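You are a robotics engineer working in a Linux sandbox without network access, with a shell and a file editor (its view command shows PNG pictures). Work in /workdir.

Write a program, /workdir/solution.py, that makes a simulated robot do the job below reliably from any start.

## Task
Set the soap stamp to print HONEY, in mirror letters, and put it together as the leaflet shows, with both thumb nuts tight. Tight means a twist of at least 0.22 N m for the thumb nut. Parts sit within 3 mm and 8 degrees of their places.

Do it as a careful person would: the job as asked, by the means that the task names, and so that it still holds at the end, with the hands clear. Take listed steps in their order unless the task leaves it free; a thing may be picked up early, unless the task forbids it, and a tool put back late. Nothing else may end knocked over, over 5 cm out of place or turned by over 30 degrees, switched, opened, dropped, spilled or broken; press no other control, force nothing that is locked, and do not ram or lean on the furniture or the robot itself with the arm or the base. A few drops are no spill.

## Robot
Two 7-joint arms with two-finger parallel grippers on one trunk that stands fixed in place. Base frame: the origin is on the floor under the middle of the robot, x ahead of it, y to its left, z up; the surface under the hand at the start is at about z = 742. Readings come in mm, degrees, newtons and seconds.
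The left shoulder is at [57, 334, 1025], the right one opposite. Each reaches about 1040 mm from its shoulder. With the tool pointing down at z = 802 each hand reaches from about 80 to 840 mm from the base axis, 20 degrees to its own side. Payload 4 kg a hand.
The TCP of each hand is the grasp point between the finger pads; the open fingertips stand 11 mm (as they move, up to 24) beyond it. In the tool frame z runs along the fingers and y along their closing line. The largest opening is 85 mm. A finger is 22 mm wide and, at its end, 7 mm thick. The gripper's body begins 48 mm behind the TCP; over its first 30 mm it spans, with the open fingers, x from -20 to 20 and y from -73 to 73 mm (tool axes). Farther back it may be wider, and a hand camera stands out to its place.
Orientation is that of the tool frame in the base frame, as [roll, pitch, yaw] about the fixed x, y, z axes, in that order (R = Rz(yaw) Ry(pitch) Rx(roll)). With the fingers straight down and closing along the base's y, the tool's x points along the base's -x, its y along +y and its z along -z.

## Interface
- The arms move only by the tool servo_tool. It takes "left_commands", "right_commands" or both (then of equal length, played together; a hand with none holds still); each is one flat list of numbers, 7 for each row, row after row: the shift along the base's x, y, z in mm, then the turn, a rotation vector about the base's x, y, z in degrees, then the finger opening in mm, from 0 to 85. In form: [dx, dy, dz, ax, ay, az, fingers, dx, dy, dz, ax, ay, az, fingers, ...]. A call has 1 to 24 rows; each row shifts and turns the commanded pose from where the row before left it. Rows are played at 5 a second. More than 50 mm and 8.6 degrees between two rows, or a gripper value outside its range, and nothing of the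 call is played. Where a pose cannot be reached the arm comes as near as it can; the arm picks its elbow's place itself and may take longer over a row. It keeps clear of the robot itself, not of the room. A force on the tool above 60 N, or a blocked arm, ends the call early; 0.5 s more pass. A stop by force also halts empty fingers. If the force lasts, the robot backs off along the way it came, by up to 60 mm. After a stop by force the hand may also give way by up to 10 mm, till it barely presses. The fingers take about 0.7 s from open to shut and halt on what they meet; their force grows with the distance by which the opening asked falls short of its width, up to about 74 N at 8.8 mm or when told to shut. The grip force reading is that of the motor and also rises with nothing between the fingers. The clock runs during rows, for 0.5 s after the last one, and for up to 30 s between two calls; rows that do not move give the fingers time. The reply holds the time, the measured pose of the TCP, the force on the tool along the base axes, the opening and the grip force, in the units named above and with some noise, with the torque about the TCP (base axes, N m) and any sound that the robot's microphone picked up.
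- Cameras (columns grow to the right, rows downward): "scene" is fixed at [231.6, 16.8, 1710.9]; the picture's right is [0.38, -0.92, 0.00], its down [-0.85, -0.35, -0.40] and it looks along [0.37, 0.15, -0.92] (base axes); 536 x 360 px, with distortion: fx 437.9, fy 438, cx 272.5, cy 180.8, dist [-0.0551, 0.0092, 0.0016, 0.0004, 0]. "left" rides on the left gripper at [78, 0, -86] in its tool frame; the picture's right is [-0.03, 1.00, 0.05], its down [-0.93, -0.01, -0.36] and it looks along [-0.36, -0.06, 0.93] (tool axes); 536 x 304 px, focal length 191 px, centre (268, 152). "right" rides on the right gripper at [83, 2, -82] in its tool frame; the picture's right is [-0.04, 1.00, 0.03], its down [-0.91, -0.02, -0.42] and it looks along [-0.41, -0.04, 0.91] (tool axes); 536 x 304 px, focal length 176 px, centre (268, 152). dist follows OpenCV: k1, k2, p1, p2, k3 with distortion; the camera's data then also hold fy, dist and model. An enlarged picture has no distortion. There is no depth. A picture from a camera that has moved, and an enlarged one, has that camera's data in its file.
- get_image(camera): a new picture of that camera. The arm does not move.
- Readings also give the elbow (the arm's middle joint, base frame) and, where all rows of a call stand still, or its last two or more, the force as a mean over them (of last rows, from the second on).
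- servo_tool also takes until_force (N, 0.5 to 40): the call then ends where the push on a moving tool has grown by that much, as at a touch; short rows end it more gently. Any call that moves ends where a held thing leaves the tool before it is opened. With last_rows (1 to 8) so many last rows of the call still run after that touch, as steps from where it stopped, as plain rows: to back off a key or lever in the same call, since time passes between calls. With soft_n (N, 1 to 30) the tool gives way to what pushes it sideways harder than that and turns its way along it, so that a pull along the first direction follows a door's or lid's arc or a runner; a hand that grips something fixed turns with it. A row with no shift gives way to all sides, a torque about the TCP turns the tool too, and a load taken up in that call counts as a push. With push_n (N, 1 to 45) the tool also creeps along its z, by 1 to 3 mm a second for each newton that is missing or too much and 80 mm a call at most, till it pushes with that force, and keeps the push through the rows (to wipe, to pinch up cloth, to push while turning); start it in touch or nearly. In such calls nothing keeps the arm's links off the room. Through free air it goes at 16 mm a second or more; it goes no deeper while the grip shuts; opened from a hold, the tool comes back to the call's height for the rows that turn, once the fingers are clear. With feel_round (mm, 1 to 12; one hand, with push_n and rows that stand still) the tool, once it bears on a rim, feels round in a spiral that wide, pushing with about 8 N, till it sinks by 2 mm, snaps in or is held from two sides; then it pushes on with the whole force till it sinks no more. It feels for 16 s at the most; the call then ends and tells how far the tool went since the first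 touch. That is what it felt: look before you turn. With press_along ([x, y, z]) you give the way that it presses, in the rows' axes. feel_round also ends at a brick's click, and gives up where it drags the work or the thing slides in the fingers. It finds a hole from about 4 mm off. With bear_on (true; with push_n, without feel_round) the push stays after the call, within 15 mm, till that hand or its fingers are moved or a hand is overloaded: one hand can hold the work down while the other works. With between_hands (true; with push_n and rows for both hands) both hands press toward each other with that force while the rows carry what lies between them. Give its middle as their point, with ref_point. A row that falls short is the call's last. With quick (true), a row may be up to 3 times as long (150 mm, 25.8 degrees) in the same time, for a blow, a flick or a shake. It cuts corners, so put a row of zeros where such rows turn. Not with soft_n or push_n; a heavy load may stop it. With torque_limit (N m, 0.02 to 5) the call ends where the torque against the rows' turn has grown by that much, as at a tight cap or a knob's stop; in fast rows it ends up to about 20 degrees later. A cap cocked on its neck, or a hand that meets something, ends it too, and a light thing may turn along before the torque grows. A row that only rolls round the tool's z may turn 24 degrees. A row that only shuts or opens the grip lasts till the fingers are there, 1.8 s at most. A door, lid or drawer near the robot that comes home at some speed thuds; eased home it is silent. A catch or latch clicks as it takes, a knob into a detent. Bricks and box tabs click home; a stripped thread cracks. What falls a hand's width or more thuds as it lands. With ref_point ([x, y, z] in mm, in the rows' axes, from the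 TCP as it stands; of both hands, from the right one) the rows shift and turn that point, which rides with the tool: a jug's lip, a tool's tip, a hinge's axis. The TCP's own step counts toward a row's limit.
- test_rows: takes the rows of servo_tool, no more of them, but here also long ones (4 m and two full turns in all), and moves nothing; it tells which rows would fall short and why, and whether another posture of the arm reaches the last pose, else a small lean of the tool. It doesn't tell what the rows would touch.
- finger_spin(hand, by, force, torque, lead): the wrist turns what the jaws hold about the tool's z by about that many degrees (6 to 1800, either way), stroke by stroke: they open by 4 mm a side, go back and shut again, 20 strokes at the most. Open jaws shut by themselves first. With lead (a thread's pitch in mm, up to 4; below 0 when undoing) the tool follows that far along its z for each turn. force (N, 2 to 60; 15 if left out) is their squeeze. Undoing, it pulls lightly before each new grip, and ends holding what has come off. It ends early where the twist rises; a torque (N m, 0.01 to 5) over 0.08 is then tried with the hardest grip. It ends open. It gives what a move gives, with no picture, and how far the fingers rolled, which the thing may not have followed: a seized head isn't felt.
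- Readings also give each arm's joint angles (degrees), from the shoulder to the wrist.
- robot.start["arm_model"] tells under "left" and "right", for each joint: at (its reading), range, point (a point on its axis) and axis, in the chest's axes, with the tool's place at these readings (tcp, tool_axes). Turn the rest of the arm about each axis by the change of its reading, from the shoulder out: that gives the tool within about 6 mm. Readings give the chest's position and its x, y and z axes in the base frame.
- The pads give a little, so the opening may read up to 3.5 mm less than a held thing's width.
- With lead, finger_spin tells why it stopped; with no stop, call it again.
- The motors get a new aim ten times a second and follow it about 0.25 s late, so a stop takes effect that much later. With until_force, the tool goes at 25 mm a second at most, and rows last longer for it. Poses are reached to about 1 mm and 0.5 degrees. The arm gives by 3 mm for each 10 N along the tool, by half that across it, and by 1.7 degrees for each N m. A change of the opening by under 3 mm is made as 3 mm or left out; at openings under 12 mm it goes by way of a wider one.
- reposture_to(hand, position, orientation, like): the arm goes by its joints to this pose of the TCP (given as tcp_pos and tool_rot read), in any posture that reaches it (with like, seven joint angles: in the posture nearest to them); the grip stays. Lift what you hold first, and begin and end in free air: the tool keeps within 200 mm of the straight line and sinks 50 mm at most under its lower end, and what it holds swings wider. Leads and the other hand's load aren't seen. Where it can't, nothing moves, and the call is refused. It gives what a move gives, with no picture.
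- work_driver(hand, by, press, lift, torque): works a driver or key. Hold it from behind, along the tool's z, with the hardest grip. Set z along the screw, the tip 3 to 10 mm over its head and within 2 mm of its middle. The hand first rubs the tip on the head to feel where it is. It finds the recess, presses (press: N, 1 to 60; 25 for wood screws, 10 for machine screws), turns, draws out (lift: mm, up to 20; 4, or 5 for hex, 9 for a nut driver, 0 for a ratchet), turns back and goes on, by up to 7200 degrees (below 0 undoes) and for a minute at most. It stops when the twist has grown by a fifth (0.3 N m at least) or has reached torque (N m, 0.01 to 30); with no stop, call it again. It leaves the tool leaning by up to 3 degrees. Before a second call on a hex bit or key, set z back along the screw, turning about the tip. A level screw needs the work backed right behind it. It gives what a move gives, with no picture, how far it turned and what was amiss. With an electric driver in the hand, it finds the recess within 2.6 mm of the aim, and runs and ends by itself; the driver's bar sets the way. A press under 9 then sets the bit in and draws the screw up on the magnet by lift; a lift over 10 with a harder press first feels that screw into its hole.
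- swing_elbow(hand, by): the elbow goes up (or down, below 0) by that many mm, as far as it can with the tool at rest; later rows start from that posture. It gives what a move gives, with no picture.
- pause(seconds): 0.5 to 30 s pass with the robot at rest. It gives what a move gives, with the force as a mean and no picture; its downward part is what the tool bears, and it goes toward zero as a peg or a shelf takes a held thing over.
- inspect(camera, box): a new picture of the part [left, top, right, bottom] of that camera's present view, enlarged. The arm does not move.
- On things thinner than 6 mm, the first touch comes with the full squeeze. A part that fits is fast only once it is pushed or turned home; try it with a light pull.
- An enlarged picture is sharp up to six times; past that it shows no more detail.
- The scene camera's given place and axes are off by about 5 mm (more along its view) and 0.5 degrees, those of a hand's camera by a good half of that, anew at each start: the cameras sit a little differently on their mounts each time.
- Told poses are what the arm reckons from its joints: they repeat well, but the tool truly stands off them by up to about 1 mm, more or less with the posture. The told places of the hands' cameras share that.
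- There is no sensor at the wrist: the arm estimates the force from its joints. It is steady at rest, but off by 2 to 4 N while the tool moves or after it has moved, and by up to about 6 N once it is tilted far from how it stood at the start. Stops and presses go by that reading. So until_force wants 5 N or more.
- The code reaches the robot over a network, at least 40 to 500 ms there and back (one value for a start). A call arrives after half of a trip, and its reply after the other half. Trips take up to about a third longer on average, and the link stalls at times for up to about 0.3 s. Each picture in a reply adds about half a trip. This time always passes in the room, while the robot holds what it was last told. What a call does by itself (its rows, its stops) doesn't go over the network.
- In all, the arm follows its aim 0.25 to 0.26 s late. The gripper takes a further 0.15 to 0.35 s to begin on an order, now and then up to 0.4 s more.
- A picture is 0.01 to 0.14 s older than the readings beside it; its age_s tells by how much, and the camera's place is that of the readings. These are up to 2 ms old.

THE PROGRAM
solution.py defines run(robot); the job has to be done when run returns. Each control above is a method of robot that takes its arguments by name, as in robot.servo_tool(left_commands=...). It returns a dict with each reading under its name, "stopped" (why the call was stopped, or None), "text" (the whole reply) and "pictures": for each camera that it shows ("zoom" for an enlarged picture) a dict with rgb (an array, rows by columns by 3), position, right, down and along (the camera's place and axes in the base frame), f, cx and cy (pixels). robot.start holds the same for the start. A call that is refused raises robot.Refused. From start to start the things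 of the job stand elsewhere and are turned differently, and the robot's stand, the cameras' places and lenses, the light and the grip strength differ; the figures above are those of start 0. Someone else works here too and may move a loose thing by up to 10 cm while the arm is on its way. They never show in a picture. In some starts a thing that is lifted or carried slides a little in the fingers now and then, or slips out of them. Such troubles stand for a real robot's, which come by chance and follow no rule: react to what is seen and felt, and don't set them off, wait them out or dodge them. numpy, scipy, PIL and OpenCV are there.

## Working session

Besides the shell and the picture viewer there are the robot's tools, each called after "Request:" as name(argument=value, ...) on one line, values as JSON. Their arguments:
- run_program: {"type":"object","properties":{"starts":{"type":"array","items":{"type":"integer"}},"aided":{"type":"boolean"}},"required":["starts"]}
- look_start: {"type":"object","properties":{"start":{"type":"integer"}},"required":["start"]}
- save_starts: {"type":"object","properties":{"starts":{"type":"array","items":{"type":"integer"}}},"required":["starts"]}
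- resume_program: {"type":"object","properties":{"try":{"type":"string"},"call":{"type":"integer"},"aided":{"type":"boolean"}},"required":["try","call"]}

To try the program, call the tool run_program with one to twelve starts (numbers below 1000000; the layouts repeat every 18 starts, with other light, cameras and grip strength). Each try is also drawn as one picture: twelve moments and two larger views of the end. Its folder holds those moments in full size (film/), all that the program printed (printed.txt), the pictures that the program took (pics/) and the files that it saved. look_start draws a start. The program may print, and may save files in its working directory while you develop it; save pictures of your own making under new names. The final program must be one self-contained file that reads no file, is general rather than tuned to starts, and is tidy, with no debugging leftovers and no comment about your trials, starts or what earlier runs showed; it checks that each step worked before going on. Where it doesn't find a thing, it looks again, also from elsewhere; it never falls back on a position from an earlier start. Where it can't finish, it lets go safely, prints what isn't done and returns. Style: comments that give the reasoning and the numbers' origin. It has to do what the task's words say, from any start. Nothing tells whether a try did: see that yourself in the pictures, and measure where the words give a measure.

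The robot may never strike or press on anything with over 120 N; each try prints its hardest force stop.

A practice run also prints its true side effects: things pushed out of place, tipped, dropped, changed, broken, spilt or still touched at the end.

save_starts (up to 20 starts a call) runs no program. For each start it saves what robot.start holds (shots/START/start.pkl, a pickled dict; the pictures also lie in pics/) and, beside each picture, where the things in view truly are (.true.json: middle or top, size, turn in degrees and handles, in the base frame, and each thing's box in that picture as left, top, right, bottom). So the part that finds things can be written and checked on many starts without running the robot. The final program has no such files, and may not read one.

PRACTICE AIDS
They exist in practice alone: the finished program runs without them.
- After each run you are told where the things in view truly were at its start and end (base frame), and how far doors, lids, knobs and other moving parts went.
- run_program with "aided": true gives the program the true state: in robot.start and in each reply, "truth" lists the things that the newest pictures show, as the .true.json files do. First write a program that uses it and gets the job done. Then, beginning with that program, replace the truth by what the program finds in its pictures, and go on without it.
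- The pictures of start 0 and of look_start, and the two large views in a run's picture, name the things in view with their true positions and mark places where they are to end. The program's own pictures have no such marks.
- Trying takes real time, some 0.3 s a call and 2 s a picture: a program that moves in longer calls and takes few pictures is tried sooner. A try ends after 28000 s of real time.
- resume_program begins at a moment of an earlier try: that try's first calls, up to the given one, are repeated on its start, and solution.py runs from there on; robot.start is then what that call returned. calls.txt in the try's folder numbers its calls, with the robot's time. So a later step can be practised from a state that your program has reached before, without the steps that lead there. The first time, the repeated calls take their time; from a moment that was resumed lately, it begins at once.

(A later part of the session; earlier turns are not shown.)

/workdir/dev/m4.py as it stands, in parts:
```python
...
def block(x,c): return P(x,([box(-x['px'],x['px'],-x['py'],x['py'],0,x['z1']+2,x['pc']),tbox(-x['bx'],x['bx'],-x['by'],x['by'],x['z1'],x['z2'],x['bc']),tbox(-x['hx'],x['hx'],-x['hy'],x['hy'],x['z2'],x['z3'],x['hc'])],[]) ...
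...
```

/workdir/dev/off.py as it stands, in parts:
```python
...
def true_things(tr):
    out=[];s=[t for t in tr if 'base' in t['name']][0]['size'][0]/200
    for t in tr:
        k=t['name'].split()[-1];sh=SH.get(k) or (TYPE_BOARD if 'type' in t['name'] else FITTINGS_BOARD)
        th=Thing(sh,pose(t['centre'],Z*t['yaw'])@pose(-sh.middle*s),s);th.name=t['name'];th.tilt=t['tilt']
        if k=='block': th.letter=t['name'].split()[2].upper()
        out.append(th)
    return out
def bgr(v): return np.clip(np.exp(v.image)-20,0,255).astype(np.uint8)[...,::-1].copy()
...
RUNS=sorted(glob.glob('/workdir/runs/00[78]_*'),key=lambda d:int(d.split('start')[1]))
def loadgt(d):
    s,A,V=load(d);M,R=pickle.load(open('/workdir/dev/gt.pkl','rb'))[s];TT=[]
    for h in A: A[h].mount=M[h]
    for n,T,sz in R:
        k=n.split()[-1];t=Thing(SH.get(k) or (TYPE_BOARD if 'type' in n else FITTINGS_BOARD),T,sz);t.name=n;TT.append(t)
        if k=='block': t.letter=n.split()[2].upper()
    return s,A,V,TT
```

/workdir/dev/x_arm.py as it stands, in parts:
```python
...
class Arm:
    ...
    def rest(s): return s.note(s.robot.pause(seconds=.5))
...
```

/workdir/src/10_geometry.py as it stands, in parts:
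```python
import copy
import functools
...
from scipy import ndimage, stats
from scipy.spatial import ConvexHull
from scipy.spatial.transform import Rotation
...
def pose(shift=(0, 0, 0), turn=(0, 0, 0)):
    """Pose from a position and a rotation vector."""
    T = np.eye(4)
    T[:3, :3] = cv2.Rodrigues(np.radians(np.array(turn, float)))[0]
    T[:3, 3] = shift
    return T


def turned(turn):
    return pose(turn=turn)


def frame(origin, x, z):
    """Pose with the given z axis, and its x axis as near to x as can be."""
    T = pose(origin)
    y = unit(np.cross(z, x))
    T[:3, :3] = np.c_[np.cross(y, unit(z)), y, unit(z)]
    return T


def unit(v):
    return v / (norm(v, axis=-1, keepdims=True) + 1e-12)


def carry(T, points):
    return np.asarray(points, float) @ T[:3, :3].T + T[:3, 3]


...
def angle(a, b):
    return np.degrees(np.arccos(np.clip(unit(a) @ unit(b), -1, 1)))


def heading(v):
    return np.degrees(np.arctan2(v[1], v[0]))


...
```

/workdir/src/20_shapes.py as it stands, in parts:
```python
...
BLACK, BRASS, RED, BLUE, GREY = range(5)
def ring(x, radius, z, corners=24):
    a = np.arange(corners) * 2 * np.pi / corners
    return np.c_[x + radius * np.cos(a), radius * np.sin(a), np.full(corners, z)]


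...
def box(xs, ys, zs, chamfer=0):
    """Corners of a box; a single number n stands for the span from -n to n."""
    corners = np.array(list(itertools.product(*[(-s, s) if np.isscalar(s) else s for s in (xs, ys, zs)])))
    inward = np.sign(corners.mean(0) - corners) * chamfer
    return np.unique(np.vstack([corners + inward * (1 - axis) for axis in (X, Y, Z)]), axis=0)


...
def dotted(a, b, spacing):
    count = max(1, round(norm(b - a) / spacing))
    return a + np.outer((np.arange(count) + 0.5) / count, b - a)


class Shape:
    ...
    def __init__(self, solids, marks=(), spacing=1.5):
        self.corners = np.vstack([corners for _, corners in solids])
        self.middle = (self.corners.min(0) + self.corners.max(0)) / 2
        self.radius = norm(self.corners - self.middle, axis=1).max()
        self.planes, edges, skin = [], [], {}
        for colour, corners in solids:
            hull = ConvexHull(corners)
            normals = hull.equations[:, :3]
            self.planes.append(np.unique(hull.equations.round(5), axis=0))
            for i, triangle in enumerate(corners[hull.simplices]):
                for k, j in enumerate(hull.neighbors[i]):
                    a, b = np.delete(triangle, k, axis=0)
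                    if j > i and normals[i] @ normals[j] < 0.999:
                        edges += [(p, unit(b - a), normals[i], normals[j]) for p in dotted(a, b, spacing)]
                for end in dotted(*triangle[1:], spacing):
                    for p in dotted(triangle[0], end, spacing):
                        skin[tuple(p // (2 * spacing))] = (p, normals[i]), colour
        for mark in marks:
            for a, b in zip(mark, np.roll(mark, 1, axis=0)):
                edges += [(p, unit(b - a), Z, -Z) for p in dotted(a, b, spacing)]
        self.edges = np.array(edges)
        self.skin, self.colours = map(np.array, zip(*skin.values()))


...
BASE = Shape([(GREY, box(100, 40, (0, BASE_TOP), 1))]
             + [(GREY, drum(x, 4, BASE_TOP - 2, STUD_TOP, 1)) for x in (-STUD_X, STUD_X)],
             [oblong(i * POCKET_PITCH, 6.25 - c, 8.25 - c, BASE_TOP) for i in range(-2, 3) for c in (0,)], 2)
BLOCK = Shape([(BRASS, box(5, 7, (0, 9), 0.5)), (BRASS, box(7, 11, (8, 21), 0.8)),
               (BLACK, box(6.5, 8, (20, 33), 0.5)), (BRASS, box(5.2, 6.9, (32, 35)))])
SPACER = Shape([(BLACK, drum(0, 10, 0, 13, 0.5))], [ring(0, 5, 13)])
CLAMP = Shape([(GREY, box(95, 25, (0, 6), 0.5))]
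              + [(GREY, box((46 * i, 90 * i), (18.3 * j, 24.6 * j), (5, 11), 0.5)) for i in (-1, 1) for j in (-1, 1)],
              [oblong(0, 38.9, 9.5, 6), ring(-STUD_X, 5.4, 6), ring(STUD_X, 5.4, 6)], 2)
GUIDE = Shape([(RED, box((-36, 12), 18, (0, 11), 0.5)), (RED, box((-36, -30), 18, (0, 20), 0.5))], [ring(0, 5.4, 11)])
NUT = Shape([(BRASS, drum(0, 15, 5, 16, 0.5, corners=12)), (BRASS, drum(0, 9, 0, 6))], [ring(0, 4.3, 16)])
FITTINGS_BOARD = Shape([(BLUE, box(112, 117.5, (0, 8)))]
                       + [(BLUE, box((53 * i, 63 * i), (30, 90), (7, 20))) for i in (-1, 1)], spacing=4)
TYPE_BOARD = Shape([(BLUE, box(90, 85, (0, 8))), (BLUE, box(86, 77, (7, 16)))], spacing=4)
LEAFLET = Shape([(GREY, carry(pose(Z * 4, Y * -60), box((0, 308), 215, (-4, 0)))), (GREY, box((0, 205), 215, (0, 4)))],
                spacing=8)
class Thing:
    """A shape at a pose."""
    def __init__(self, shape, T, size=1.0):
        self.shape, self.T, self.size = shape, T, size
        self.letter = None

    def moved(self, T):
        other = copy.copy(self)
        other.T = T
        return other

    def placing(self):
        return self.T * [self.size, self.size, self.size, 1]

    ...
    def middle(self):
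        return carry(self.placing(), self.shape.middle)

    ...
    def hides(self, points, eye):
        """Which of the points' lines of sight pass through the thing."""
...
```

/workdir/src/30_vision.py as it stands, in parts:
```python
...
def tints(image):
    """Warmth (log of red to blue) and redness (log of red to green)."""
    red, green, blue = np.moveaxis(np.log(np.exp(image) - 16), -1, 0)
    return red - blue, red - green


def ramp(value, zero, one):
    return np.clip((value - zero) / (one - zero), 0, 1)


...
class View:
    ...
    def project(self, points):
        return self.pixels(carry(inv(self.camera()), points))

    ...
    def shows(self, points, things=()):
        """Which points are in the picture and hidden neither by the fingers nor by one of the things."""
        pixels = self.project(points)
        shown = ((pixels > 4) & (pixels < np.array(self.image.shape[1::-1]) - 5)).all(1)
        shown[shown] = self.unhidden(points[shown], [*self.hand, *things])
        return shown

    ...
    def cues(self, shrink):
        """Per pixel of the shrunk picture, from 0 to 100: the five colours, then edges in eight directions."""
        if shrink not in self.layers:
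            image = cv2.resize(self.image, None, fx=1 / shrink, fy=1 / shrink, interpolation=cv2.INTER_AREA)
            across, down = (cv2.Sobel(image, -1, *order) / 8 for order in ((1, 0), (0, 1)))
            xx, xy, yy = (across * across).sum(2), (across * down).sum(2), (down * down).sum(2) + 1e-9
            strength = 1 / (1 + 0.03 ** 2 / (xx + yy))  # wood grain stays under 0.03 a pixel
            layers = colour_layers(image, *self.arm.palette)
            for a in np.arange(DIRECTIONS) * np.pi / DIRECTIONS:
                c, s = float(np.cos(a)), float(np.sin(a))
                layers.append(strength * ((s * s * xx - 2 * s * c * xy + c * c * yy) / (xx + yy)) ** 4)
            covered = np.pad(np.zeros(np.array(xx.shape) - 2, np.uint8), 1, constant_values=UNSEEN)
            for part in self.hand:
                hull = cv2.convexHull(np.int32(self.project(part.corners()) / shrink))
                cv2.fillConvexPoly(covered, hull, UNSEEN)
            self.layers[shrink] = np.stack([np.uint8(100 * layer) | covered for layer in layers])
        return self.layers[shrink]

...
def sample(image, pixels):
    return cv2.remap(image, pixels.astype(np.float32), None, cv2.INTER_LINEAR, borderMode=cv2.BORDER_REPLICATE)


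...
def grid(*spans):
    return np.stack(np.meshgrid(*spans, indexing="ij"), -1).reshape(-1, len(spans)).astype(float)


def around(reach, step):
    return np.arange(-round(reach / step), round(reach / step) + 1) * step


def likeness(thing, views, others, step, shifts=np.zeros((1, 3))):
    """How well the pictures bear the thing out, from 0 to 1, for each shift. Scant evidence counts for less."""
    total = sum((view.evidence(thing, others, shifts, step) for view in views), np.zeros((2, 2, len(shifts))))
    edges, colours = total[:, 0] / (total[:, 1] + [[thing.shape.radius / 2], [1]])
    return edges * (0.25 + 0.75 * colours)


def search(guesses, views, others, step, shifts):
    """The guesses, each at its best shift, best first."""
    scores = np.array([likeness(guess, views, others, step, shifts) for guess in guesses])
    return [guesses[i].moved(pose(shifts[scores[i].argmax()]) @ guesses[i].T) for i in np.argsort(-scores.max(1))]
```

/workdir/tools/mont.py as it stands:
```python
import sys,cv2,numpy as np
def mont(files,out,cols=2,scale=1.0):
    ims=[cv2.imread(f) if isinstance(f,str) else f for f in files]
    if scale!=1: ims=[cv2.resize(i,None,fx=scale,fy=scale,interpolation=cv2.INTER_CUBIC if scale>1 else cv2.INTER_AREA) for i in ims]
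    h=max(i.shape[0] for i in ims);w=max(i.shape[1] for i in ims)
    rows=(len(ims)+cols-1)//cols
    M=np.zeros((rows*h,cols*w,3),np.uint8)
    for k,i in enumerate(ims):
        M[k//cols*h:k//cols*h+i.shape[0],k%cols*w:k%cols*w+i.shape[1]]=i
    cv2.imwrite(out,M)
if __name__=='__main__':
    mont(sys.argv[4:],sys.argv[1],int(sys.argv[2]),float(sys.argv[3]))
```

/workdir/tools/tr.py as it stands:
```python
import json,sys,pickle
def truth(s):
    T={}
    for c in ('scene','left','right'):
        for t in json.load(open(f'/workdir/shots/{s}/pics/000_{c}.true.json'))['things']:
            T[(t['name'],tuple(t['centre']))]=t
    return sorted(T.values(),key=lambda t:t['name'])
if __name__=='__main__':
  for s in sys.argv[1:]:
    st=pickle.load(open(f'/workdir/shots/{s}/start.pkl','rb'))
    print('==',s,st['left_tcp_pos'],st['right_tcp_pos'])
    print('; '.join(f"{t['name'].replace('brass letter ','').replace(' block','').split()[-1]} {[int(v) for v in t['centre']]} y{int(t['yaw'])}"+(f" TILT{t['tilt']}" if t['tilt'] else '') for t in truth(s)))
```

View /workdir/pics/a.png

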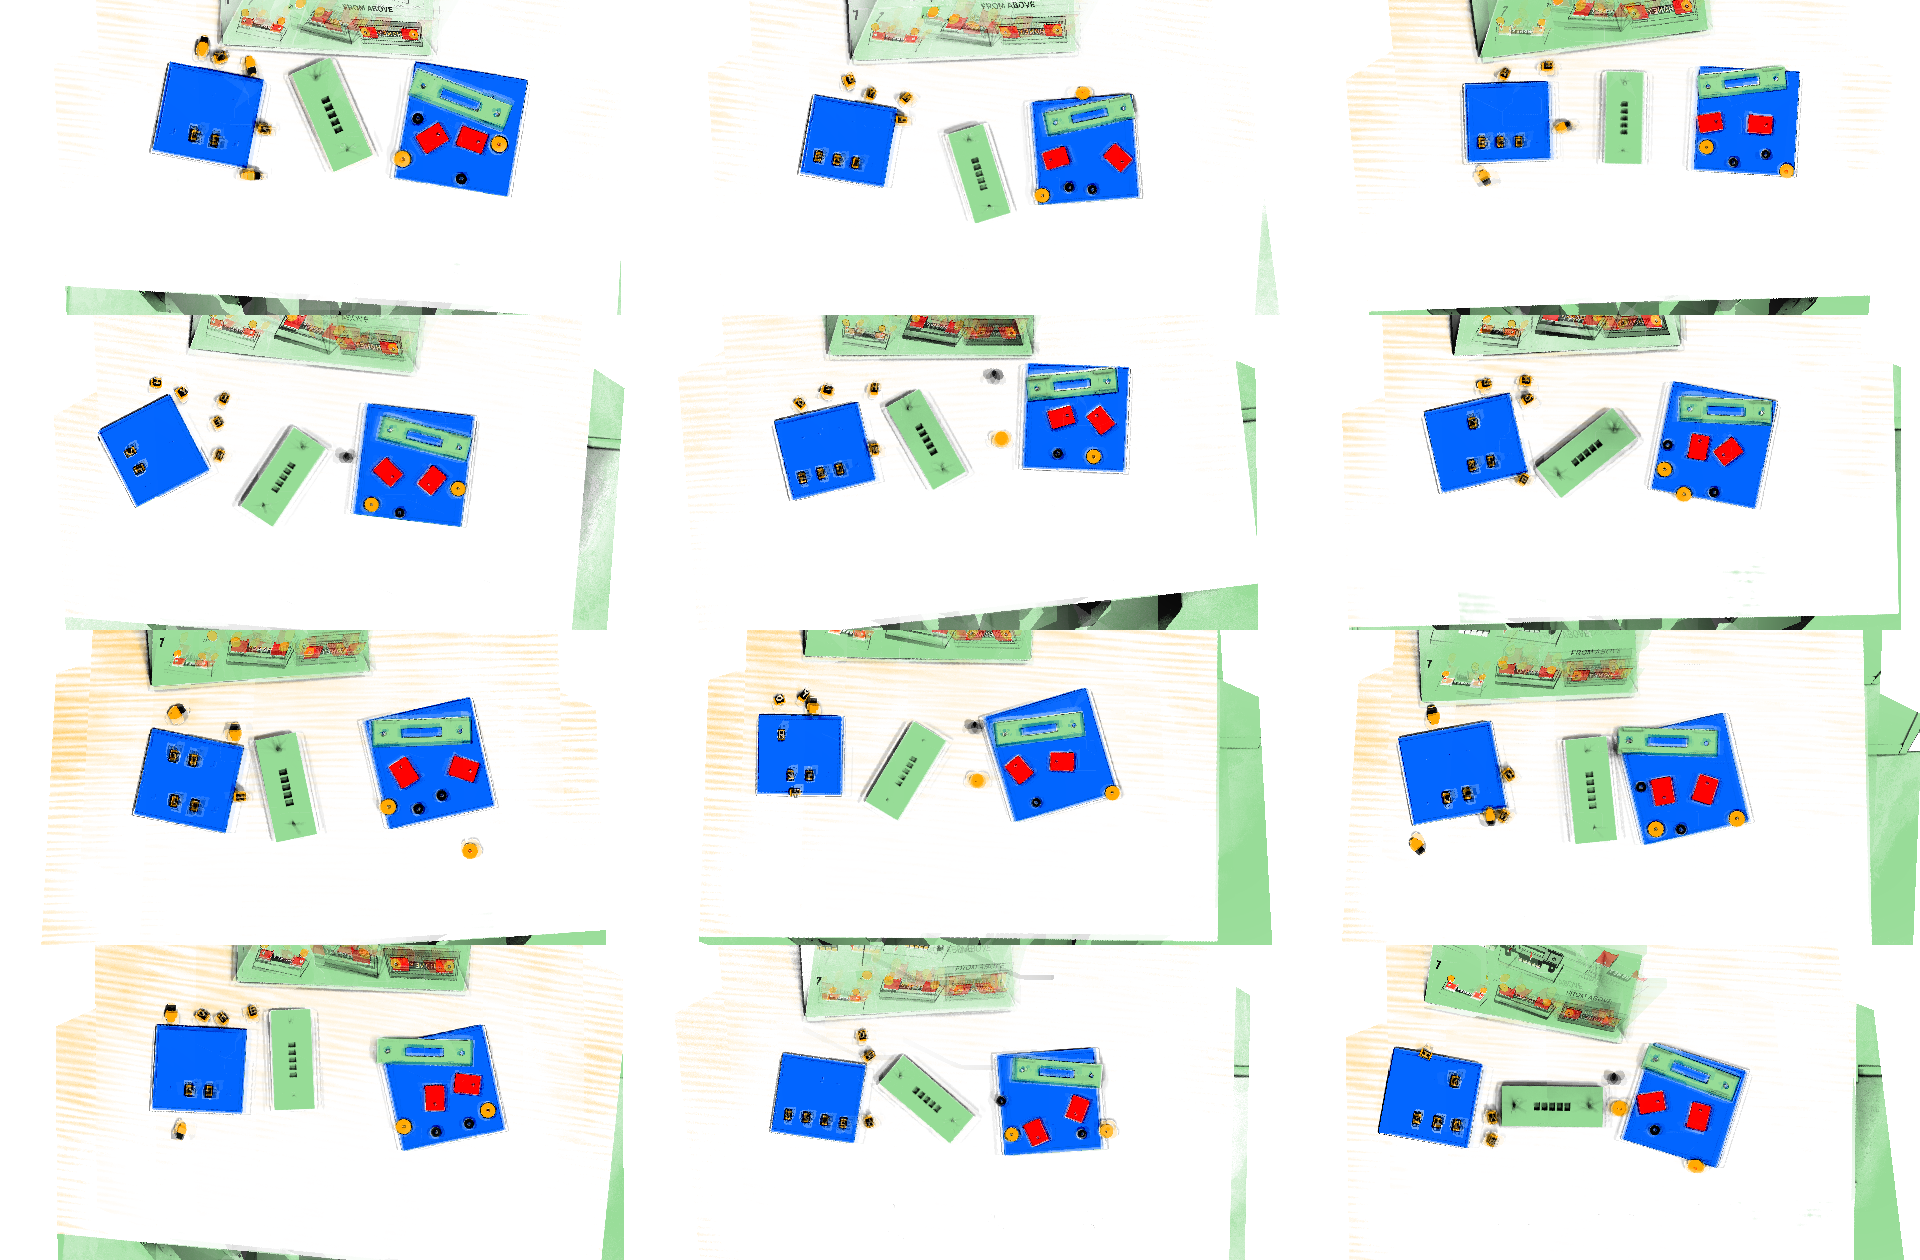

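```bash
cd /workdir && cat > src/40_finding.py <<'E'
# ---------------------------------------------------------------------------
# Finding the things on the table
# ---------------------------------------------------------------------------

# ups: which of the shape's directions may point up when it lies at rest.
# period: the turn about its own z after which it looks the same.
Kind = collections.namedtuple("Kind", "name colour period ups")
KINDS = {
    BASE: Kind("stamp base", GREY, 180, [Z]),
    LEAFLET: Kind("leaflet", GREY, 360, [Z]),
    TYPE_BOARD: Kind("type board", BLUE, 180, [Z]),
    FITTINGS_BOARD: Kind("fittings board", BLUE, 180, [Z]),
    CLAMP: Kind("window clamp", GREY, 180, [Z, -Z]),
    BLOCK: Kind("letter block", BLACK, 180, [Z, X, Y, -Z]),
    SPACER: Kind("spacer", BLACK, 15, [Z, X]),
    GUIDE: Kind("bar guide", RED, 360, [Z, Y, -Y, -X, -Z - 0.2 * X]),
    NUT: Kind("thumb nut", BRASS, 30, [Z, -Z, X + 0.268 * Y, Z + 0.7 * X]),
}
CHART_X, CHART_Y = np.arange(270, 920, 2), np.arange(-600, 680, 2)  # all of the table that a hand can get at

# Centre lines of the mirrored letters, as seen from above with the block's y pointing up the page.
STROKES = {
    "H": [[(-1, -1), (-1, 1)], [(1, -1), (1, 1)], [(-1, 0), (1, 0)]],
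    "O": [[(np.cos(a), np.sin(a)) for a in np.linspace(0, 2 * np.pi, 17)]],
    "N": [[(1, -1), (1, 1), (-1, -1), (-1, 1)]],
    "E": [[(-1, 1), (1, 1), (1, -1), (-1, -1)], [(1, 0), (-0.6, 0)]],
    "Y": [[(-1, 1), (0, 0), (1, 1)], [(0, 0), (0, -1)]],
    "K": [[(1, -1), (1, 1)], [(-1, 1), (1, 0), (-1, -1)]],
    "L": [[(1, 1), (1, -1), (-1, -1)]],
}


def read_letter(block, views, others):
    """The block with its letter named and its y axis up that letter; unnamed if no picture shows it clearly."""
    face = grid(around(5.5, 0.25), around(7, 0.25), [34.5])
    points = carry(block.placing(), face)
    glyphs = {}
    for letter, strokes in STROKES.items():
        ink = np.vstack([dotted(*pair, 0.3) for line in strokes for pair in itertools.pairwise(np.multiply(line, [4, 5.7]))])
        glyphs[letter, 0] = ramp(distance.cdist(face[:, :2], ink).min(1), 1.8, 0.9)
        if letter not in "HON":
            glyphs[letter, 180] = glyphs[letter, 0][::-1]
    total, weight = np.zeros(len(glyphs)), 0.02
    for view in views:
        facing = unit(view.eye() - points.mean(0)) @ block.T[:3, 2]
        if facing > 0.3 and view.shows(points, others).mean() > 0.9:
            gold = sample(view.image, view.project(points)[None])[0, :, 0]
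            total += facing ** 3 * np.corrcoef(gold, list(glyphs.values()))[0, 1:]
            weight += facing ** 3
    second, best = np.sort(total / weight)[-2:]
    letter, turn = list(glyphs)[total.argmax()]
    named = block.moved(block.T @ turned(Z * turn))
    named.letter = letter
    named.rd = best, second
    return named


def resting(shape, size, up, yaw, spot):
    """The shape with its direction `up` pointing up, its middle over the spot and its lowest corner level with it."""
    thing = Thing(shape, turned(Z * yaw) @ inv(frame((0, 0, 0), X if up @ Z else Z, up)), size)
    return thing.moved(pose(spot - np.r_[thing.middle()[:2], thing.corners()[:, 2].min()]) @ thing.T)


def measure_palette(views, table):
    """The tints of the table (most of what is seen) and of the blue boards (the coldest few percent)."""
    points = grid(CHART_X[40:240:4], CHART_Y[::4], [table])
    warmth, redness = tints(np.vstack([sample(v.image, v.project(points)[None])[0, v.shows(points)] for v in views]))
    return [float(np.percentile(*pick)) for pick in ((warmth, 60), (redness, 60), (warmth, 3))]


def draw_charts(views, height):
    """Plans of the table, 2 mm a cell: one for each colour, and one of the bare wood. Steep views count most."""
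    points = grid(CHART_X, CHART_Y, [height])
    total, weight = np.zeros((GREY + 1, len(points))), np.full(len(points), 0.02)
    for view in views:
        shown = view.shows(points)
        column, row = np.int32(view.project(points[shown]) / 2).T
        steep = unit(view.eye() - points[shown])[:, 2] ** 8
        total[:, shown] += steep * (view.cues(2)[:GREY + 1, row, column] % UNSEEN) / 100
        weight[shown] += steep
    charts = (total / weight).reshape(GREY + 1, len(CHART_X), -1)
    wood = (charts.sum(0) < 0.45) & (weight.reshape(len(CHART_X), -1) > 0.06)
    patches = ndimage.label(ndimage.binary_opening(wood, iterations=2))[0]
    top = np.argwhere(patches == 1 + np.bincount(patches.ravel())[1:].argmax())
    top = cv2.fillConvexPoly(np.zeros(wood.shape), cv2.convexHull(np.int32(top[:, ::-1])), 1)
    return charts * top, wood * top


def peaks(chart, apart, least):
    """Cells of the chart's highest spots, highest first."""
    chart = chart.copy()
    while chart.max() > least:
        i, j = np.unravel_index(chart.argmax(), chart.shape)
        yield i, j
        chart[np.hypot(CHART_X[:, None] - CHART_X[i], CHART_Y - CHART_Y[j]) < apart] = 0


def nearest_views(views, point, count):
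    return sorted(views, key=lambda v: -v.shows(point + ring(0, 20, 0, 6)).mean() / norm(v.eye() - point) ** 2)[:count]


def best_fit(guesses, views, others, **freedom):
    """Fits each guess and returns the one that the pictures bear out best, with its score set."""
    fitted = [fit(guess, views, others, **freedom) for guess in guesses]
    for thing in fitted:
        thing.score = likeness(thing, views, others, thing.shape.radius / 80)[0]
    return max(fitted, key=lambda thing: thing.score)


def find_large(shape, charts, views, others, sizes, levels):
    """The best match for a large thing, sought where its footprint fits the chart of its colour."""
    kind = KINDS[shape]
    yaws = np.arange(-90, 90, 3)
    matches = []
    for yaw in yaws:
        corners = carry(turned(Z * yaw), shape.corners)[:, 1::-1] * np.mean(sizes) / 2
        half = int(abs(corners).max()) + 9
        inside = cv2.fillConvexPoly(np.zeros((2 * half + 1,) * 2), cv2.convexHull(np.int32(corners + half + 0.5)), 1)
        rim = cv2.dilate(inside, cv2.getStructuringElement(cv2.MORPH_ELLIPSE, (15, 15))) - inside
        kernel = inside / inside.sum() - 0.7 * rim / rim.sum()
        matches.append(cv2.filter2D(charts[kind.colour], -1, kernel, borderType=cv2.BORDER_CONSTANT))
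    found = []
    for i, j in itertools.islice(peaks(np.max(matches, axis=0), 110, 0.01), 4):
        spot, yaw = np.array([CHART_X[i], CHART_Y[j], levels[0]]), yaws[np.argmax([m[i, j] for m in matches])]
        near = nearest_views(views, spot, 6)
        guesses = [Thing(shape, pose(spot, Z * (yaw + turn)), size) for turn in (-3, 0, 3, 90) for size in sizes]
        shifts = grid(around(shape.radius / 7, 4), around(shape.radius / 7, 4), np.subtract(levels, levels[0]))
        found.append(best_fit(search(guesses, near, others, 5, shifts)[:2], near, others,
                              reaches=(6, 4, 3, 2, 1.5, 1), size=0.03 * (len(sizes) > 1)))
    return found


def find_small(shape, charts, views, others, size, table):
    """Matches for a small part, one at each spot of its colour, whichever way it lies."""
    kind = KINDS[shape]
    step = 1 + shape.radius / 25
    reach = 4 + 0.4 * shape.radius
    shifts = grid(around(reach, step), around(reach, step), np.array([0, 8, 18]) * size)
    for i, j in peaks(ndimage.gaussian_filter(charts[kind.colour], 2.5 if kind.colour == BLACK else shape.radius / 5),
                      1.2 * shape.radius, 0.2):
        spot = np.array([CHART_X[i], CHART_Y[j], table])
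        if not any(other.hides(spot[None] + 35 * Z, spot + 400 * Z)[0] for other in others):
            near = nearest_views(views, spot, 4)
            guesses = [resting(shape, size, up, yaw, spot) for up in kind.ups
                       for yaw in range(0, 360 if up[:2].any() else kind.period, 15)]
            yield best_fit(search(guesses, near[:3], [], step, shifts)[:4], near, others, tilt=5)


E
sed -i 's/^import copy$/import collections\nimport copy/; s/^from scipy.spatial import ConvexHull/from scipy.spatial import ConvexHull, distance/' src/10_geometry.py
sed -i 's/        self.letter = None/        self.letter, self.score = None, 0.0/' src/20_shapes.py
cd dev && python --version && cat > o5.py <<'E'
from off import *
for d in [RUNS[int(a)] for a in sys.argv[1:]]:
    s,A,V,TT=loadgt(d);S=[v for v in V if v.tag=='survey'];z=TT[0].T[2,3];sz=TT[0].size;t0=time.time();TR=true_things(truth(s))
    for a in A.values(): a.palette=measure_palette([v for v in S if v.arm is a],742)
    C,wood=draw_charts(S,762)
    def rep(F):
        o=[]
        for f in sorted(F,key=lambda f:-f.score):
            e=min([norm(t.middle()-f.middle()) for t in TR if t.shape is f.shape] or [0]);o.append('%.2f%s'%(f.score,'' if e<3.5 else '(%d)'%e))
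        print('  ',KINDS[F[0].shape].name,' '.join(o[:10]),len(o),'t%.0f'%(time.time()-t0));return max(F,key=lambda f:f.score)
    print(s)
    O=[rep(find_large(BASE,C,S,[],[.92,.96,1,1.04,1.08],742+around(12,6)))]
    O.append(rep(find_large(LEAFLET,C,S,[],np.arange(.88,1.12,.02),[z])));print('     ',O[-1].T[:3,3]-Z*z,heading(O[-1].T[:,0]),O[-1].size)
    O.append(rep(find_large(CLAMP,C,S,O,[sz],z+np.array([0,8,20])*sz)))
    for sh in (FITTINGS_BOARD,TYPE_BOARD): O.append(rep(find_large(sh,C,S,O,[sz],[z])))
    for sh in (GUIDE,NUT,SPACER,BLOCK):
        F=list(find_small(sh,C,S,O,sz,z));rep(F)
    for f in sorted(F,key=lambda f:-f.score)[:7]:
        r=read_letter(f,S,O);t=min(TR,key=lambda t:norm(t.middle()-f.middle()));print(' %s=%s %.2f/%.2f t%d'%(t.letter,r.letter,*r.rd,angle(r.T[:3,2],Z)),end=';')
    print()
E
(OMP_NUM_THREADS=1 python o5.py 0 7 > /tmp/a.txt 2>&1 &  OMP_NUM_THREADS=1 python o5.py 8 11; wait; cat /tmp/a.txt)
```

```text
Python 3.13.15
9
   stamp base 0.64 0.21(184) 0.19(310) 0.16(359) 4 t9
   leaflet 0.59 0.34 0.18 0.16 4 t16
      [768.86 184.03   2.41] 2.737673187866003 0.9845917712481684
   window clamp 0.68 0.28(393) 0.18(263) 0.15(192) 4 t18
   fittings board 0.35(15) 0.18(503) 0.14(478) 0.10(113) 4 t19
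   type board 0.68 0.24 0.17 0.16 4 t20
   bar guide 0.77 0.76 0.23(17) 3 t24
   thumb nut 0.74 0.73 0.38(5) 0.29(335) 0.28(500) 0.26(480) 0.23(9) 0.23(9) 0.22(315) 0.21(307) 23 t32
   spacer 0.69 0.63 0.41(477) 0.40(480) 0.39(532) 0.38(348) 0.38(349) 0.37(349) 0.34(4) 0.32(3) 67 t43
   letter block 0.63 0.56 0.54 0.51 0.50 0.50 0.44 0.41 0.31(155) 0.26(165) 30 t60
 H=H 0.00/0.00 t90; Y=H 0.00/0.00 t102; E=H 0.00/0.00 t84; Y=H 0.00/0.00 t100; N=N 0.88/0.68 t0; O=O 0.80/0.28 t0; L=L 0.94/0.56 t0;
18
   stamp base 0.67 0.19(259) 0.18(295) 0.16(309) 4 t8
   leaflet 0.50 0.48 0.22 0.17 4 t16
      [752.72 194.6   -3.06] -10.791181550040076 0.8799926926129414
   window clamp 0.65 0.49(452) 0.26(224) 0.11(294) 4 t17
   fittings board 0.29(25) 0.21(530) 0.20(525) 0.08(85) 4 t18
   type board 0.64 0.36 0.17 0.05 4 t19
   bar guide 0.80 0.77 0.04(293) 3 t24
   thumb nut 0.83 0.75 0.22(406) 0.22(12) 0.20(255) 0.20(15) 0.19(12) 0.18(325) 0.18(404) 0.17(336) 17 t31
   spacer 0.80 0.66 0.66 0.66 0.45(404) 0.42(367) 0.42(367) 0.40(119) 0.38(141) 0.37(258) 90 t46
   letter block 0.56 0.51 0.47 0.44 0.44 0.39 0.37 0.26(256) 0.23(293) 0.21(97) 42 t70
 E=E 0.89/0.51 t0; H=H 0.94/0.70 t0; O=O 0.94/0.24 t0; Y=Y 0.92/0.22 t0; N=N 0.93/0.69 t0; K=K 0.93/0.36 t0; L=L 0.94/0.58 t0;
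1
   stamp base 0.59 0.17(252) 0.17(96) 0.13(100) 4 t8
   leaflet 0.24 0.15 0.13 0.08 4 t15
      [808.94  70.79   0.41] -1.4021620470436023 0.9713199704513895
   window clamp 0.64 0.31(333) 0.12(270) 0.05(274) 4 t17
   fittings board 0.44(12) 0.22(80) 0.10(87) 0.09(517) 4 t18
   type board 0.70 0.39 0.10 0.07 4 t19
   bar guide 0.77 0.74 0.23(19) 0.20(17) 0.15(21) 5 t26
   thumb nut 0.73 0.72 0.37(5) 0.35(460) 0.25(8) 0.25(301) 0.24(8) 0.22(414) 0.21(454) 0.21(358) 17 t32
   spacer 0.68 0.68 0.65 0.50(498) 0.49(498) 0.49(500) 0.48(500) 0.47(498) 0.46(499) 0.42(307) 130 t54
   letter block 0.70 0.70 0.66 0.55 0.54 0.53 0.50 0.48 0.43(43) 0.40 55 t87
 E=H 0.00/0.00 t88; E=H 0.00/0.00 t88; E=H 0.00/0.00 t87; H=H 0.62/0.58 t89; Y=Y 0.86/0.21 t0; H=H 0.74/0.67 t89; N=N 0.89/0.68 t0;
8
   stamp base 0.70 0.40(308) 0.33(292) 0.33(271) 4 t9
   leaflet 0.25 0.24 0.12 0.08 4 t16
      [823.3  169.04   0.21] -11.488679130014374 0.8696773048315777
   window clamp 0.63 0.29(205) 0.23(415) 0.14(285) 4 t18
   fittings board 0.56 0.19(476) 0.11(97) 0.06(112) 4 t19
   type board 0.71 0.43 0.21 0.11 4 t20
   bar guide 0.75(9) 0.73 0.20(280) 3 t25
   thumb nut 0.77 0.75 0.25(362) 0.21(388) 0.21(296) 0.21(10) 0.20(430) 0.19(11) 0.18(425) 0.08(438) 28 t35
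   spacer 0.80 0.80 0.65 0.45(347) 0.43(383) 0.42(348) 0.42(387) 0.40(4) 0.39(345) 0.39(387) 44 t42
   letter block 0.58 0.48 0.41 0.33(35) 0.32(44) 0.32 0.29(4) 0.29(25) 0.19(110) 0.17(105) 23 t55
 N=H 0.00/0.00 t92; O=O 0.85/0.28 t0; Y=Y 0.86/0.13 t4; E=K 0.93/0.34 t0; E=L 0.91/0.56 t0; E=E 0.94/0.58 t0; H=H 0.50/0.45 t2;
```

```bash
cd /workdir/dev && python - <<'E'
import sys;sys.path.insert(0,'../tools')
from tr import truth
import numpy as np
for s in range(0,58):
    T=truth(s);b=[t for t in T if 'base' in t['name']]
    if not b: continue
    k=b[0]['size'][0]/200
    print(s,round(k,2),[(t['name'][0],*(np.array(t['size'])/k).round().astype(int).tolist()) for t in T if 'board' in t['name']],end=' | ')
print()
print([t for t in truth(8) if 'guide' in t['name']])
E
cat > o6.py <<'E'
from off import *
ims=[]
for i in (0,7,8):
    s,A,V,TT=loadgt(RUNS[i]);S=[v for v in V if v.tag=='survey'];TR=true_things(truth(s))
    for a in A.values(): a.palette=measure_palette([v for v in S if v.arm is a],742)
    for t in [t for t in TR if t.shape is BLOCK and (t.tilt or s==8)][:3]:
        for v in nearest_views(S,t.middle(),2):
            c=v.project(t.middle())/2;q=v.cues(2);x,y=c.astype(int);x=max(x,35);y=max(y,35);q=q[:,y-35:y+35,x-35:x+35]%255/100
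            im=np.full(q[0].shape+(3,),255.)
            for c,col in zip(q,[(0,0,0),(0,170,255),(0,0,255),(255,100,0),(150,220,150)]): im+=c[...,None]*(np.array(col)-255)
            e=np.dstack([q[5:].max(0)*255]*3)
            ims+=[cv2.resize(np.uint8(np.clip(a,0,255)),(210,210),interpolation=0) for a in (bgr(v)[2*y-70:2*y+70,2*x-70:2*x+70],im,e)]
mont(ims,'/workdir/pics/a.png',9)
E
python o6.py
```

```text
0 1.01 [('t', 180, 170, 16)] | 1 1.07 [('f', 212, 222, 19)] | 2 0.94 [('t', 180, 170, 16)] | 3 0.93 [('f', 216, 227, 21)] | 4 0.95 [('f', 225, 237, 21)] | 5 0.95 [('f', 210, 221, 20)] | 6 0.97 [('t', 179, 170, 16)] | 7 1.04 [('f', 207, 216, 18)] | 8 0.94 [('f', 226, 236, 22)] | 9 1.05 [('f', 205, 214, 18)] | 10 1.0 [('t', 180, 170, 16)] | 11 0.94 [('t', 180, 170, 16)] | 12 1.04 [('f', 204, 213, 18)] | 13 1.02 [('t', 180, 171, 16)] | 14 0.98 [('t', 180, 170, 16)] | 15 0.97 [('f', 218, 228, 21)] | 16 0.95 [('f', 231, 242, 22)] | 17 1.04 [('f', 187, 196, 18)] | 18 1.01 [('f', 192, 201, 20)] | 19 1.07 [('t', 179, 170, 16)] | 20 0.94 [('f', 212, 222, 21)] | 21 0.93 [('t', 181, 170, 16)] | 22 0.95 [('f', 225, 237, 21), ('t', 180, 171, 16)] | 23 0.95 [('t', 180, 170, 16)] | 24 0.97 [('t', 179, 170, 16)] | 25 1.04 [('t', 180, 170, 16)] | 26 0.94 [('f', 226, 236, 22)] | 27 1.05 [('t', 180, 170, 16)] | 28 1.0 [('t', 180, 170, 16)] | 29 0.94 [('t', 180, 170, 16)] | 30 1.04 [('f', 204, 213, 18)] | 31 1.02 [('f', 210, 220, 20)] | 32 0.98 [('f', 204, 213, 21)] | 33 0.97 [('f', 218, 228, 21)] | 34 0.95 [('t', 180, 171, 16)] | 35 1.04 [('t', 180, 170, 16)] | 36 1.01 [('f', 192, 201, 20)] | 37 1.07 [('f', 212, 222, 19)] | 38 0.94 [('f', 212, 222, 21)] | 39 0.93 [('f', 216, 227, 21)] | 40 0.95 [('t', 180, 171, 16)] | 41 0.95 [('t', 180, 170, 16)] | 42 0.97 [('t', 179, 170, 16)] |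 43 1.04 [('t', 180, 170, 16)] | 44 0.94 [('f', 226, 236, 22)] | 45 1.05 [('t', 180, 170, 16)] | 46 1.0 [('f', 207, 217, 19)] | 47 0.94 [('t', 180, 170, 16)] | 48 1.04 [('f', 204, 213, 18)] | 49 1.02 [('t', 180, 171, 16)] | 50 0.98 [('t', 180, 170, 16)] | 51 0.97 [('f', 218, 228, 21)] | 52 0.95 [('f', 231, 242, 22)] | 53 1.04 [('t', 180, 170, 16)] | 54 1.01 [('t', 180, 170, 16)] | 55 1.07 [('f', 212, 222, 19)] | 56 0.94 [('t', 180, 170, 16)] | 57 0.93 [('t', 181, 170, 16)] | 
[{'name': 'red bar guide', 'centre': [620.0, -79.0, 758.0], 'size': [45.0, 34.0, 19.0], 'yaw': 40.0, 'tilt': 0, 'foot_top_z': [748.0, 767.0], 'box': [283, 149, 307, 173]}, {'name': 'red bar guide', 'centre': [636.0, -166.0, 758.0], 'size': [45.0, 34.0, 19.0], 'yaw': 89.0, 'tilt': 0, 'foot_top_z': [748.0, 767.0], 'box': [246, 159, 267, 176]}]
```

View /workdir/pics/a.png

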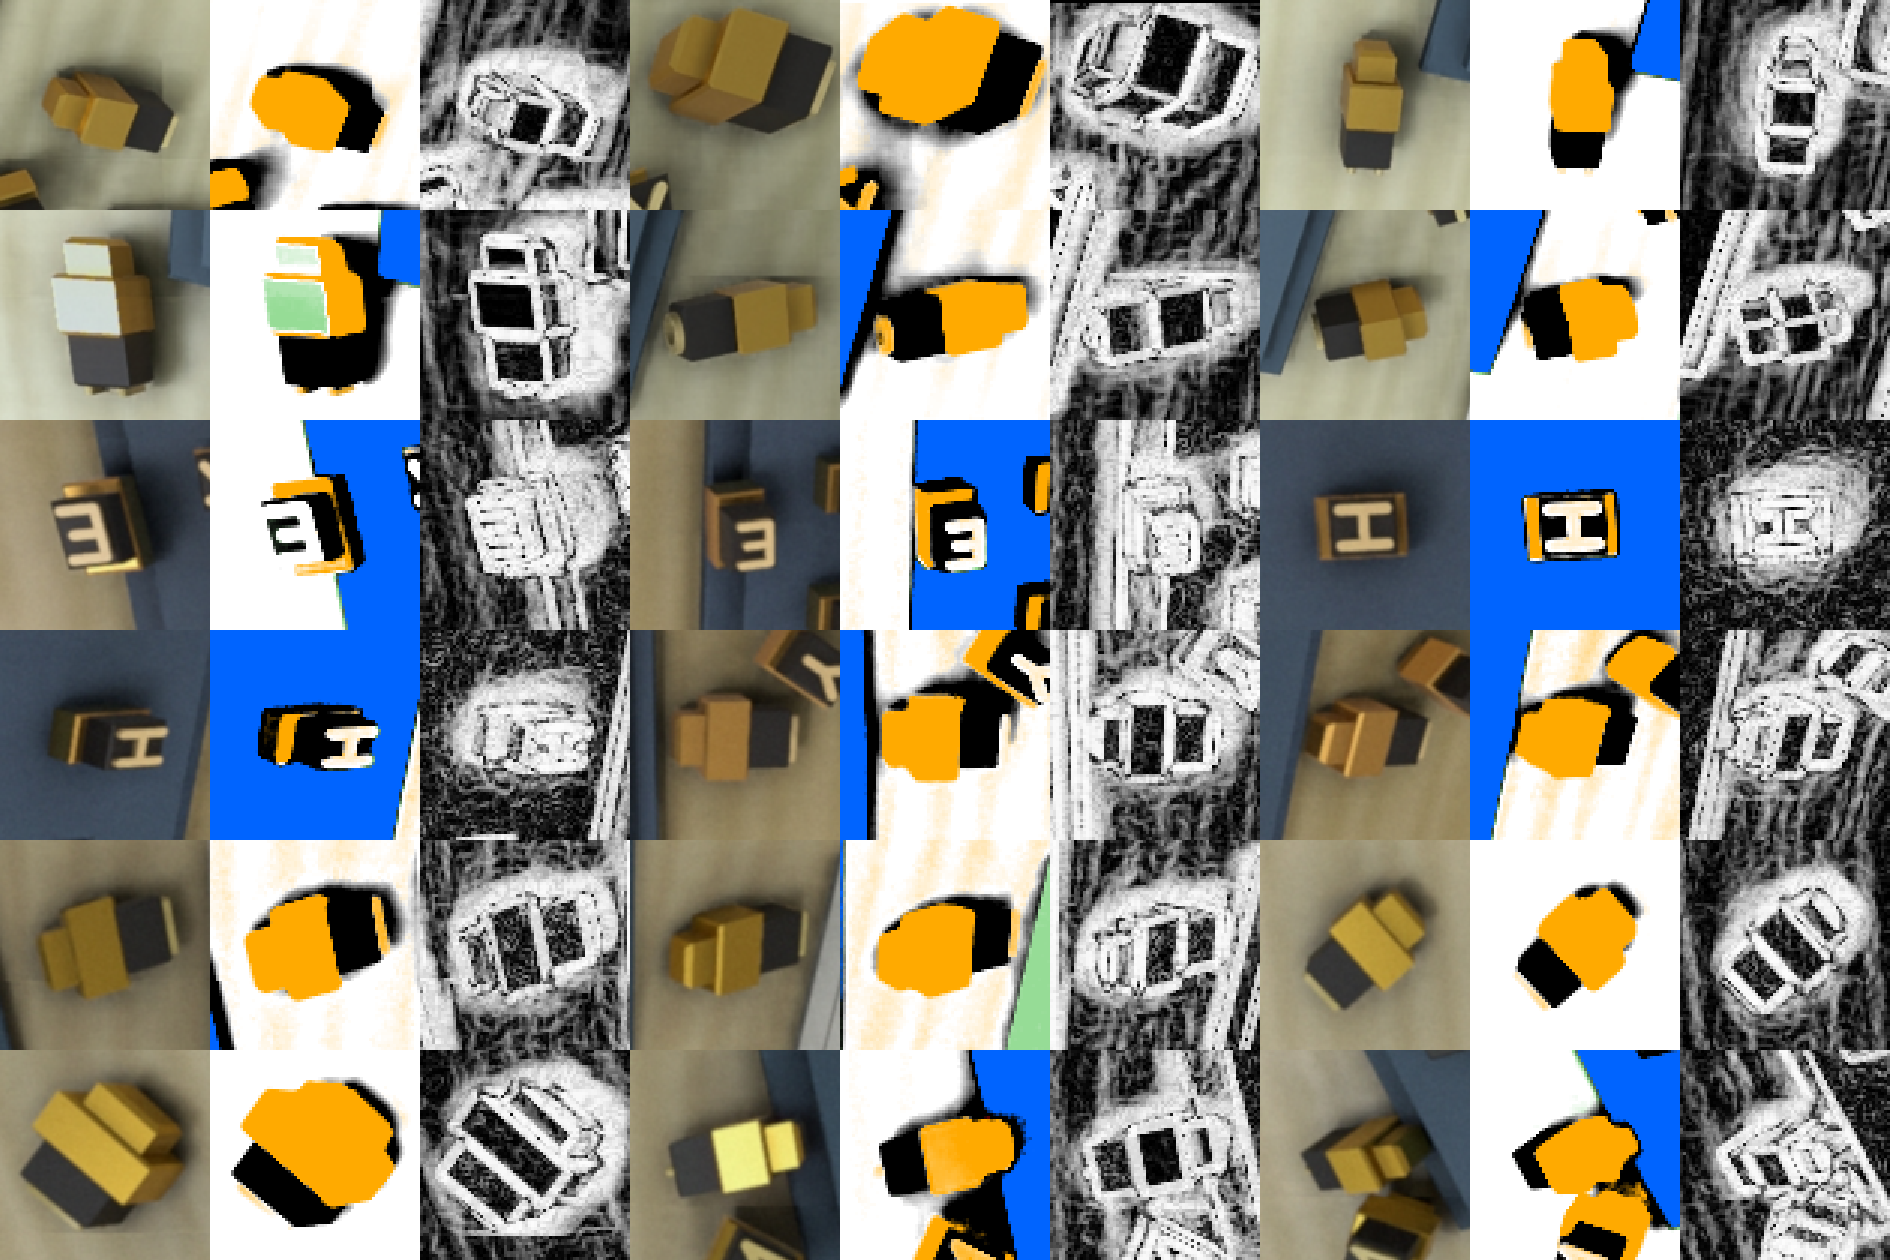

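```bash
cd /workdir && python - <<'E'
p='src/30_vision.py';s=open(p).read()
s=s.replace('''            strength = 1 / (1 + 0.03 ** 2 / (xx + yy))  # wood grain stays under 0.03 a pixel
''','''            # Only narrow ridges of slope count: shadows are broad, and wood grain is faint.
            strength = ramp(cv2.morphologyEx(np.sqrt(xx + yy), cv2.MORPH_TOPHAT, np.ones((4, 4))), 0.01, 0.04)
''')
s=s.replace('np.ones((4, 4))','np.ones((3, 3))')
open(p,'w').write(s)
p='src/20_shapes.py';s=open(p).read()
s=s.replace("(BRASS, box(5.2, 6.9, (32, 35)))","(None, box(5.2, 6.9, (32, 35)))")
s=s.replace("for i, triangle in enumerate(corners[hull.simplices]):","for i, triangle in enumerate([] if colour is None else corners[hull.simplices]):")
open(p,'w').write(s)
p='src/40_finding.py';s=open(p).read()
s=s.replace("thing.shape.radius / 80)[0]","1 + thing.shape.radius / 150)[0]")
s=s.replace("borderType=cv2.BORDER_CONSTANT","borderType=cv2.BORDER_REPLICATE")
s=s.replace('''    for i, j in peaks(ndimage.gaussian_filter(charts[kind.colour], 2.5 if kind.colour == BLACK else shape.radius / 5),
                      1.2 * shape.radius, 0.2):
''','''    blurred = [ndimage.gaussian_filter(charts[colour], shape.radius / 5) for colour in set(shape.colours)]
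    for i, j in peaks(np.min(blurred, axis=0), 1.2 * shape.radius, 0.4 / len(blurred) ** 2):
''')
s=s.replace("around(shape.radius / 7, 4), around(shape.radius / 7, 4)","around(shape.radius / 7, 4), around(shape.radius / 4, 4)")
open(p,'w').write(s)
p='dev/o5.py';s=open(p).read()
s=s.replace("find_large(sh,C,S,O,[sz],[z])","find_large(sh,C,S,O,[sz] if sh is TYPE_BOARD else np.arange(.84,1.07,.03),[z])")
s=s.replace("F=list(find_small(sh,C,S,O,sz,z));rep(F)","F=list(find_small(sh,C,S,O,sz,z));rep(F)\n        if sh is not BLOCK: O+=sorted(F,key=lambda f:-f.score)[:2]\n        if sh is GUIDE: print([(f.T[2,:3],f.middle()) for f in O[-2:]]) if s==8 else 0")
open(p,'w').write(s)
E
cd dev; (OMP_NUM_THREADS=1 python o5.py 0 7 > /tmp/a.txt 2>&1 &  OMP_NUM_THREADS=1 python o5.py 8 11; wait; cat /tmp/a.txt)
```

```text
9
   stamp base 0.56 0.22(416) 0.13(313) 0.10(191) 4 t12
   leaflet 0.50 0.29 0.20 0.11 4 t24
      [768.91 188.32  -0.73] 2.7933550062416876 0.963560547421119
   window clamp 0.71(318) 0.52 0.16(388) 0.13(193) 4 t26
   fittings board 0.50(464) 0.41 0.15(542) 0.10(73) 4 t30
   type board 0.57 0.13 0.09 0.08 4 t31
   bar guide 0.71 0.69 2 t34
   thumb nut 0.66 0.63 0.20(478) 0.20(500) 0.20(335) 5 t37
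   spacer 0.63 0.52 0.32(390) 0.32(349) 0.28(267) 0.27(446) 0.26(282) 0.25(282) 0.23(268) 0.22(309) 14 t40
   letter block 0.55 0.52 0.51 0.49 0.48 0.46 0.41 0.40 0.20(4) 0.17(26) 15 t48
 H=H 0.00/0.00 t91; O=O 0.80/0.28 t0; E=H 0.00/0.00 t92; N=N 0.83/0.67 t0; N=N 0.89/0.69 t0; Y=H 0.00/0.00 t100; L=L 0.96/0.56 t1;
18
   stamp base 0.48 0.26(362) 0.16(256) 0.13(295) 4 t11
   leaflet 0.53 0.14 0.13 0.05 4 t23
      [749.83 186.89   0.41] -11.465083966884498 0.8858136417698746
   window clamp 0.60(451) 0.55 0.21(225) 0.02(267) 4 t24
   fittings board 0.45 0.32(518) 0.12(90) 0.10(591) 4 t29
   type board 0.52 0.23 0.11 0.04 4 t31
   bar guide 0.76 0.72 2 t34
   thumb nut 0.77 0.70 2 t35
   spacer 0.75 0.61 0.33(275) 0.33(404) 0.32(367) 0.31(132) 0.31(378) 0.30(119) 0.27(258) 0.27(159) 33 t41
   letter block 0.64 0.55 0.47 0.45 0.39 0.39 0.34 0.19(405) 0.12(9) 0.10(264) 11 t47
 E=E 0.91/0.53 t0; H=H 0.95/0.70 t0; Y=Y 0.92/0.22 t0; O=O 0.94/0.26 t0; L=L 0.94/0.59 t0; N=N 0.82/0.63 t1; K=K 0.89/0.33 t0;
1
   stamp base 0.50 0.14(100) 0.11(267) 0.10(100) 4 t12
   leaflet 0.28 0.13 0.10 0.06 4 t24
      [806.88  36.97   0.87] -2.1094578381003886 0.9104554623171178
   window clamp 0.52 0.13(794) 0.08(276) 0.03(280) 4 t25
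   fittings board 0.56(505) 0.45(10) 0.20(573) 0.17(61) 4 t30
   type board 0.58 0.36 0.09 0.04 4 t31
   bar guide 0.73 0.71 2 t34
   thumb nut 0.69 0.63 0.21(460) 0.18(301) 0.15(359) 0.14(419) 6 t36
   spacer 0.63 0.62 0.61 0.47(500) 0.45(500) 0.43(498) 0.36(307) 0.32(413) 0.28(342) 0.28(408) 41 t44
   letter block 0.63 0.60 0.51 0.51 0.45 0.43 0.42(43) 0.27(6) 0.22(6) 0.19(280) 14 t52
 Y=Y 0.86/0.21 t0; E=H 0.00/0.00 t90; H=H 0.61/0.56 t89; N=N 0.89/0.66 t0; O=O 0.53/0.24 t90; K=K 0.92/0.39 t0; K=L 0.94/0.58 t0;
8
   stamp base 0.61 0.29(289) 0.21(268) 0.12(284) 4 t12
   leaflet 0.46 0.44 0.10 0.09 4 t25
      [850.52 116.64   0.89] -0.9866186313825498 0.9972506649173817
   window clamp 0.48 0.25(208) 0.24(504) 0.05(293) 4 t27
   fittings board 0.55 0.08(81) 0.06(527) 0.03(100) 4 t32
   type board 0.54 0.33 0.08 0.05 4 t33
   bar guide 0.74 0.69 2 t36
[(array([0.03, 0.  , 1.  ]), array([619.37, -79.25, 757.44])), (array([0.02, 0.  , 1.  ]), array([ 636.03, -165.88,  758.49]))]
   thumb nut 0.72 0.65 0.20(358) 3 t38
   spacer 0.74 0.57 0.44(347) 0.36(385) 0.34(348) 0.33(388) 0.31(3) 0.30(391) 0.29(383) 0.28(394) 15 t41
   letter block 0.53 0.49 0.46 0.41 0.25(25) 0.21(18) 0.16(122) 0.15(96) 0.14(135) 9 t46
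 O=O 0.84/0.29 t0; N=H 0.00/0.00 t91; Y=Y 0.85/0.16 t3; E=E 0.93/0.57 t0; N=H 0.00/0.00 t172; N=H 0.00/0.00 t173; Y=L 0.25/0.14 t1;
```

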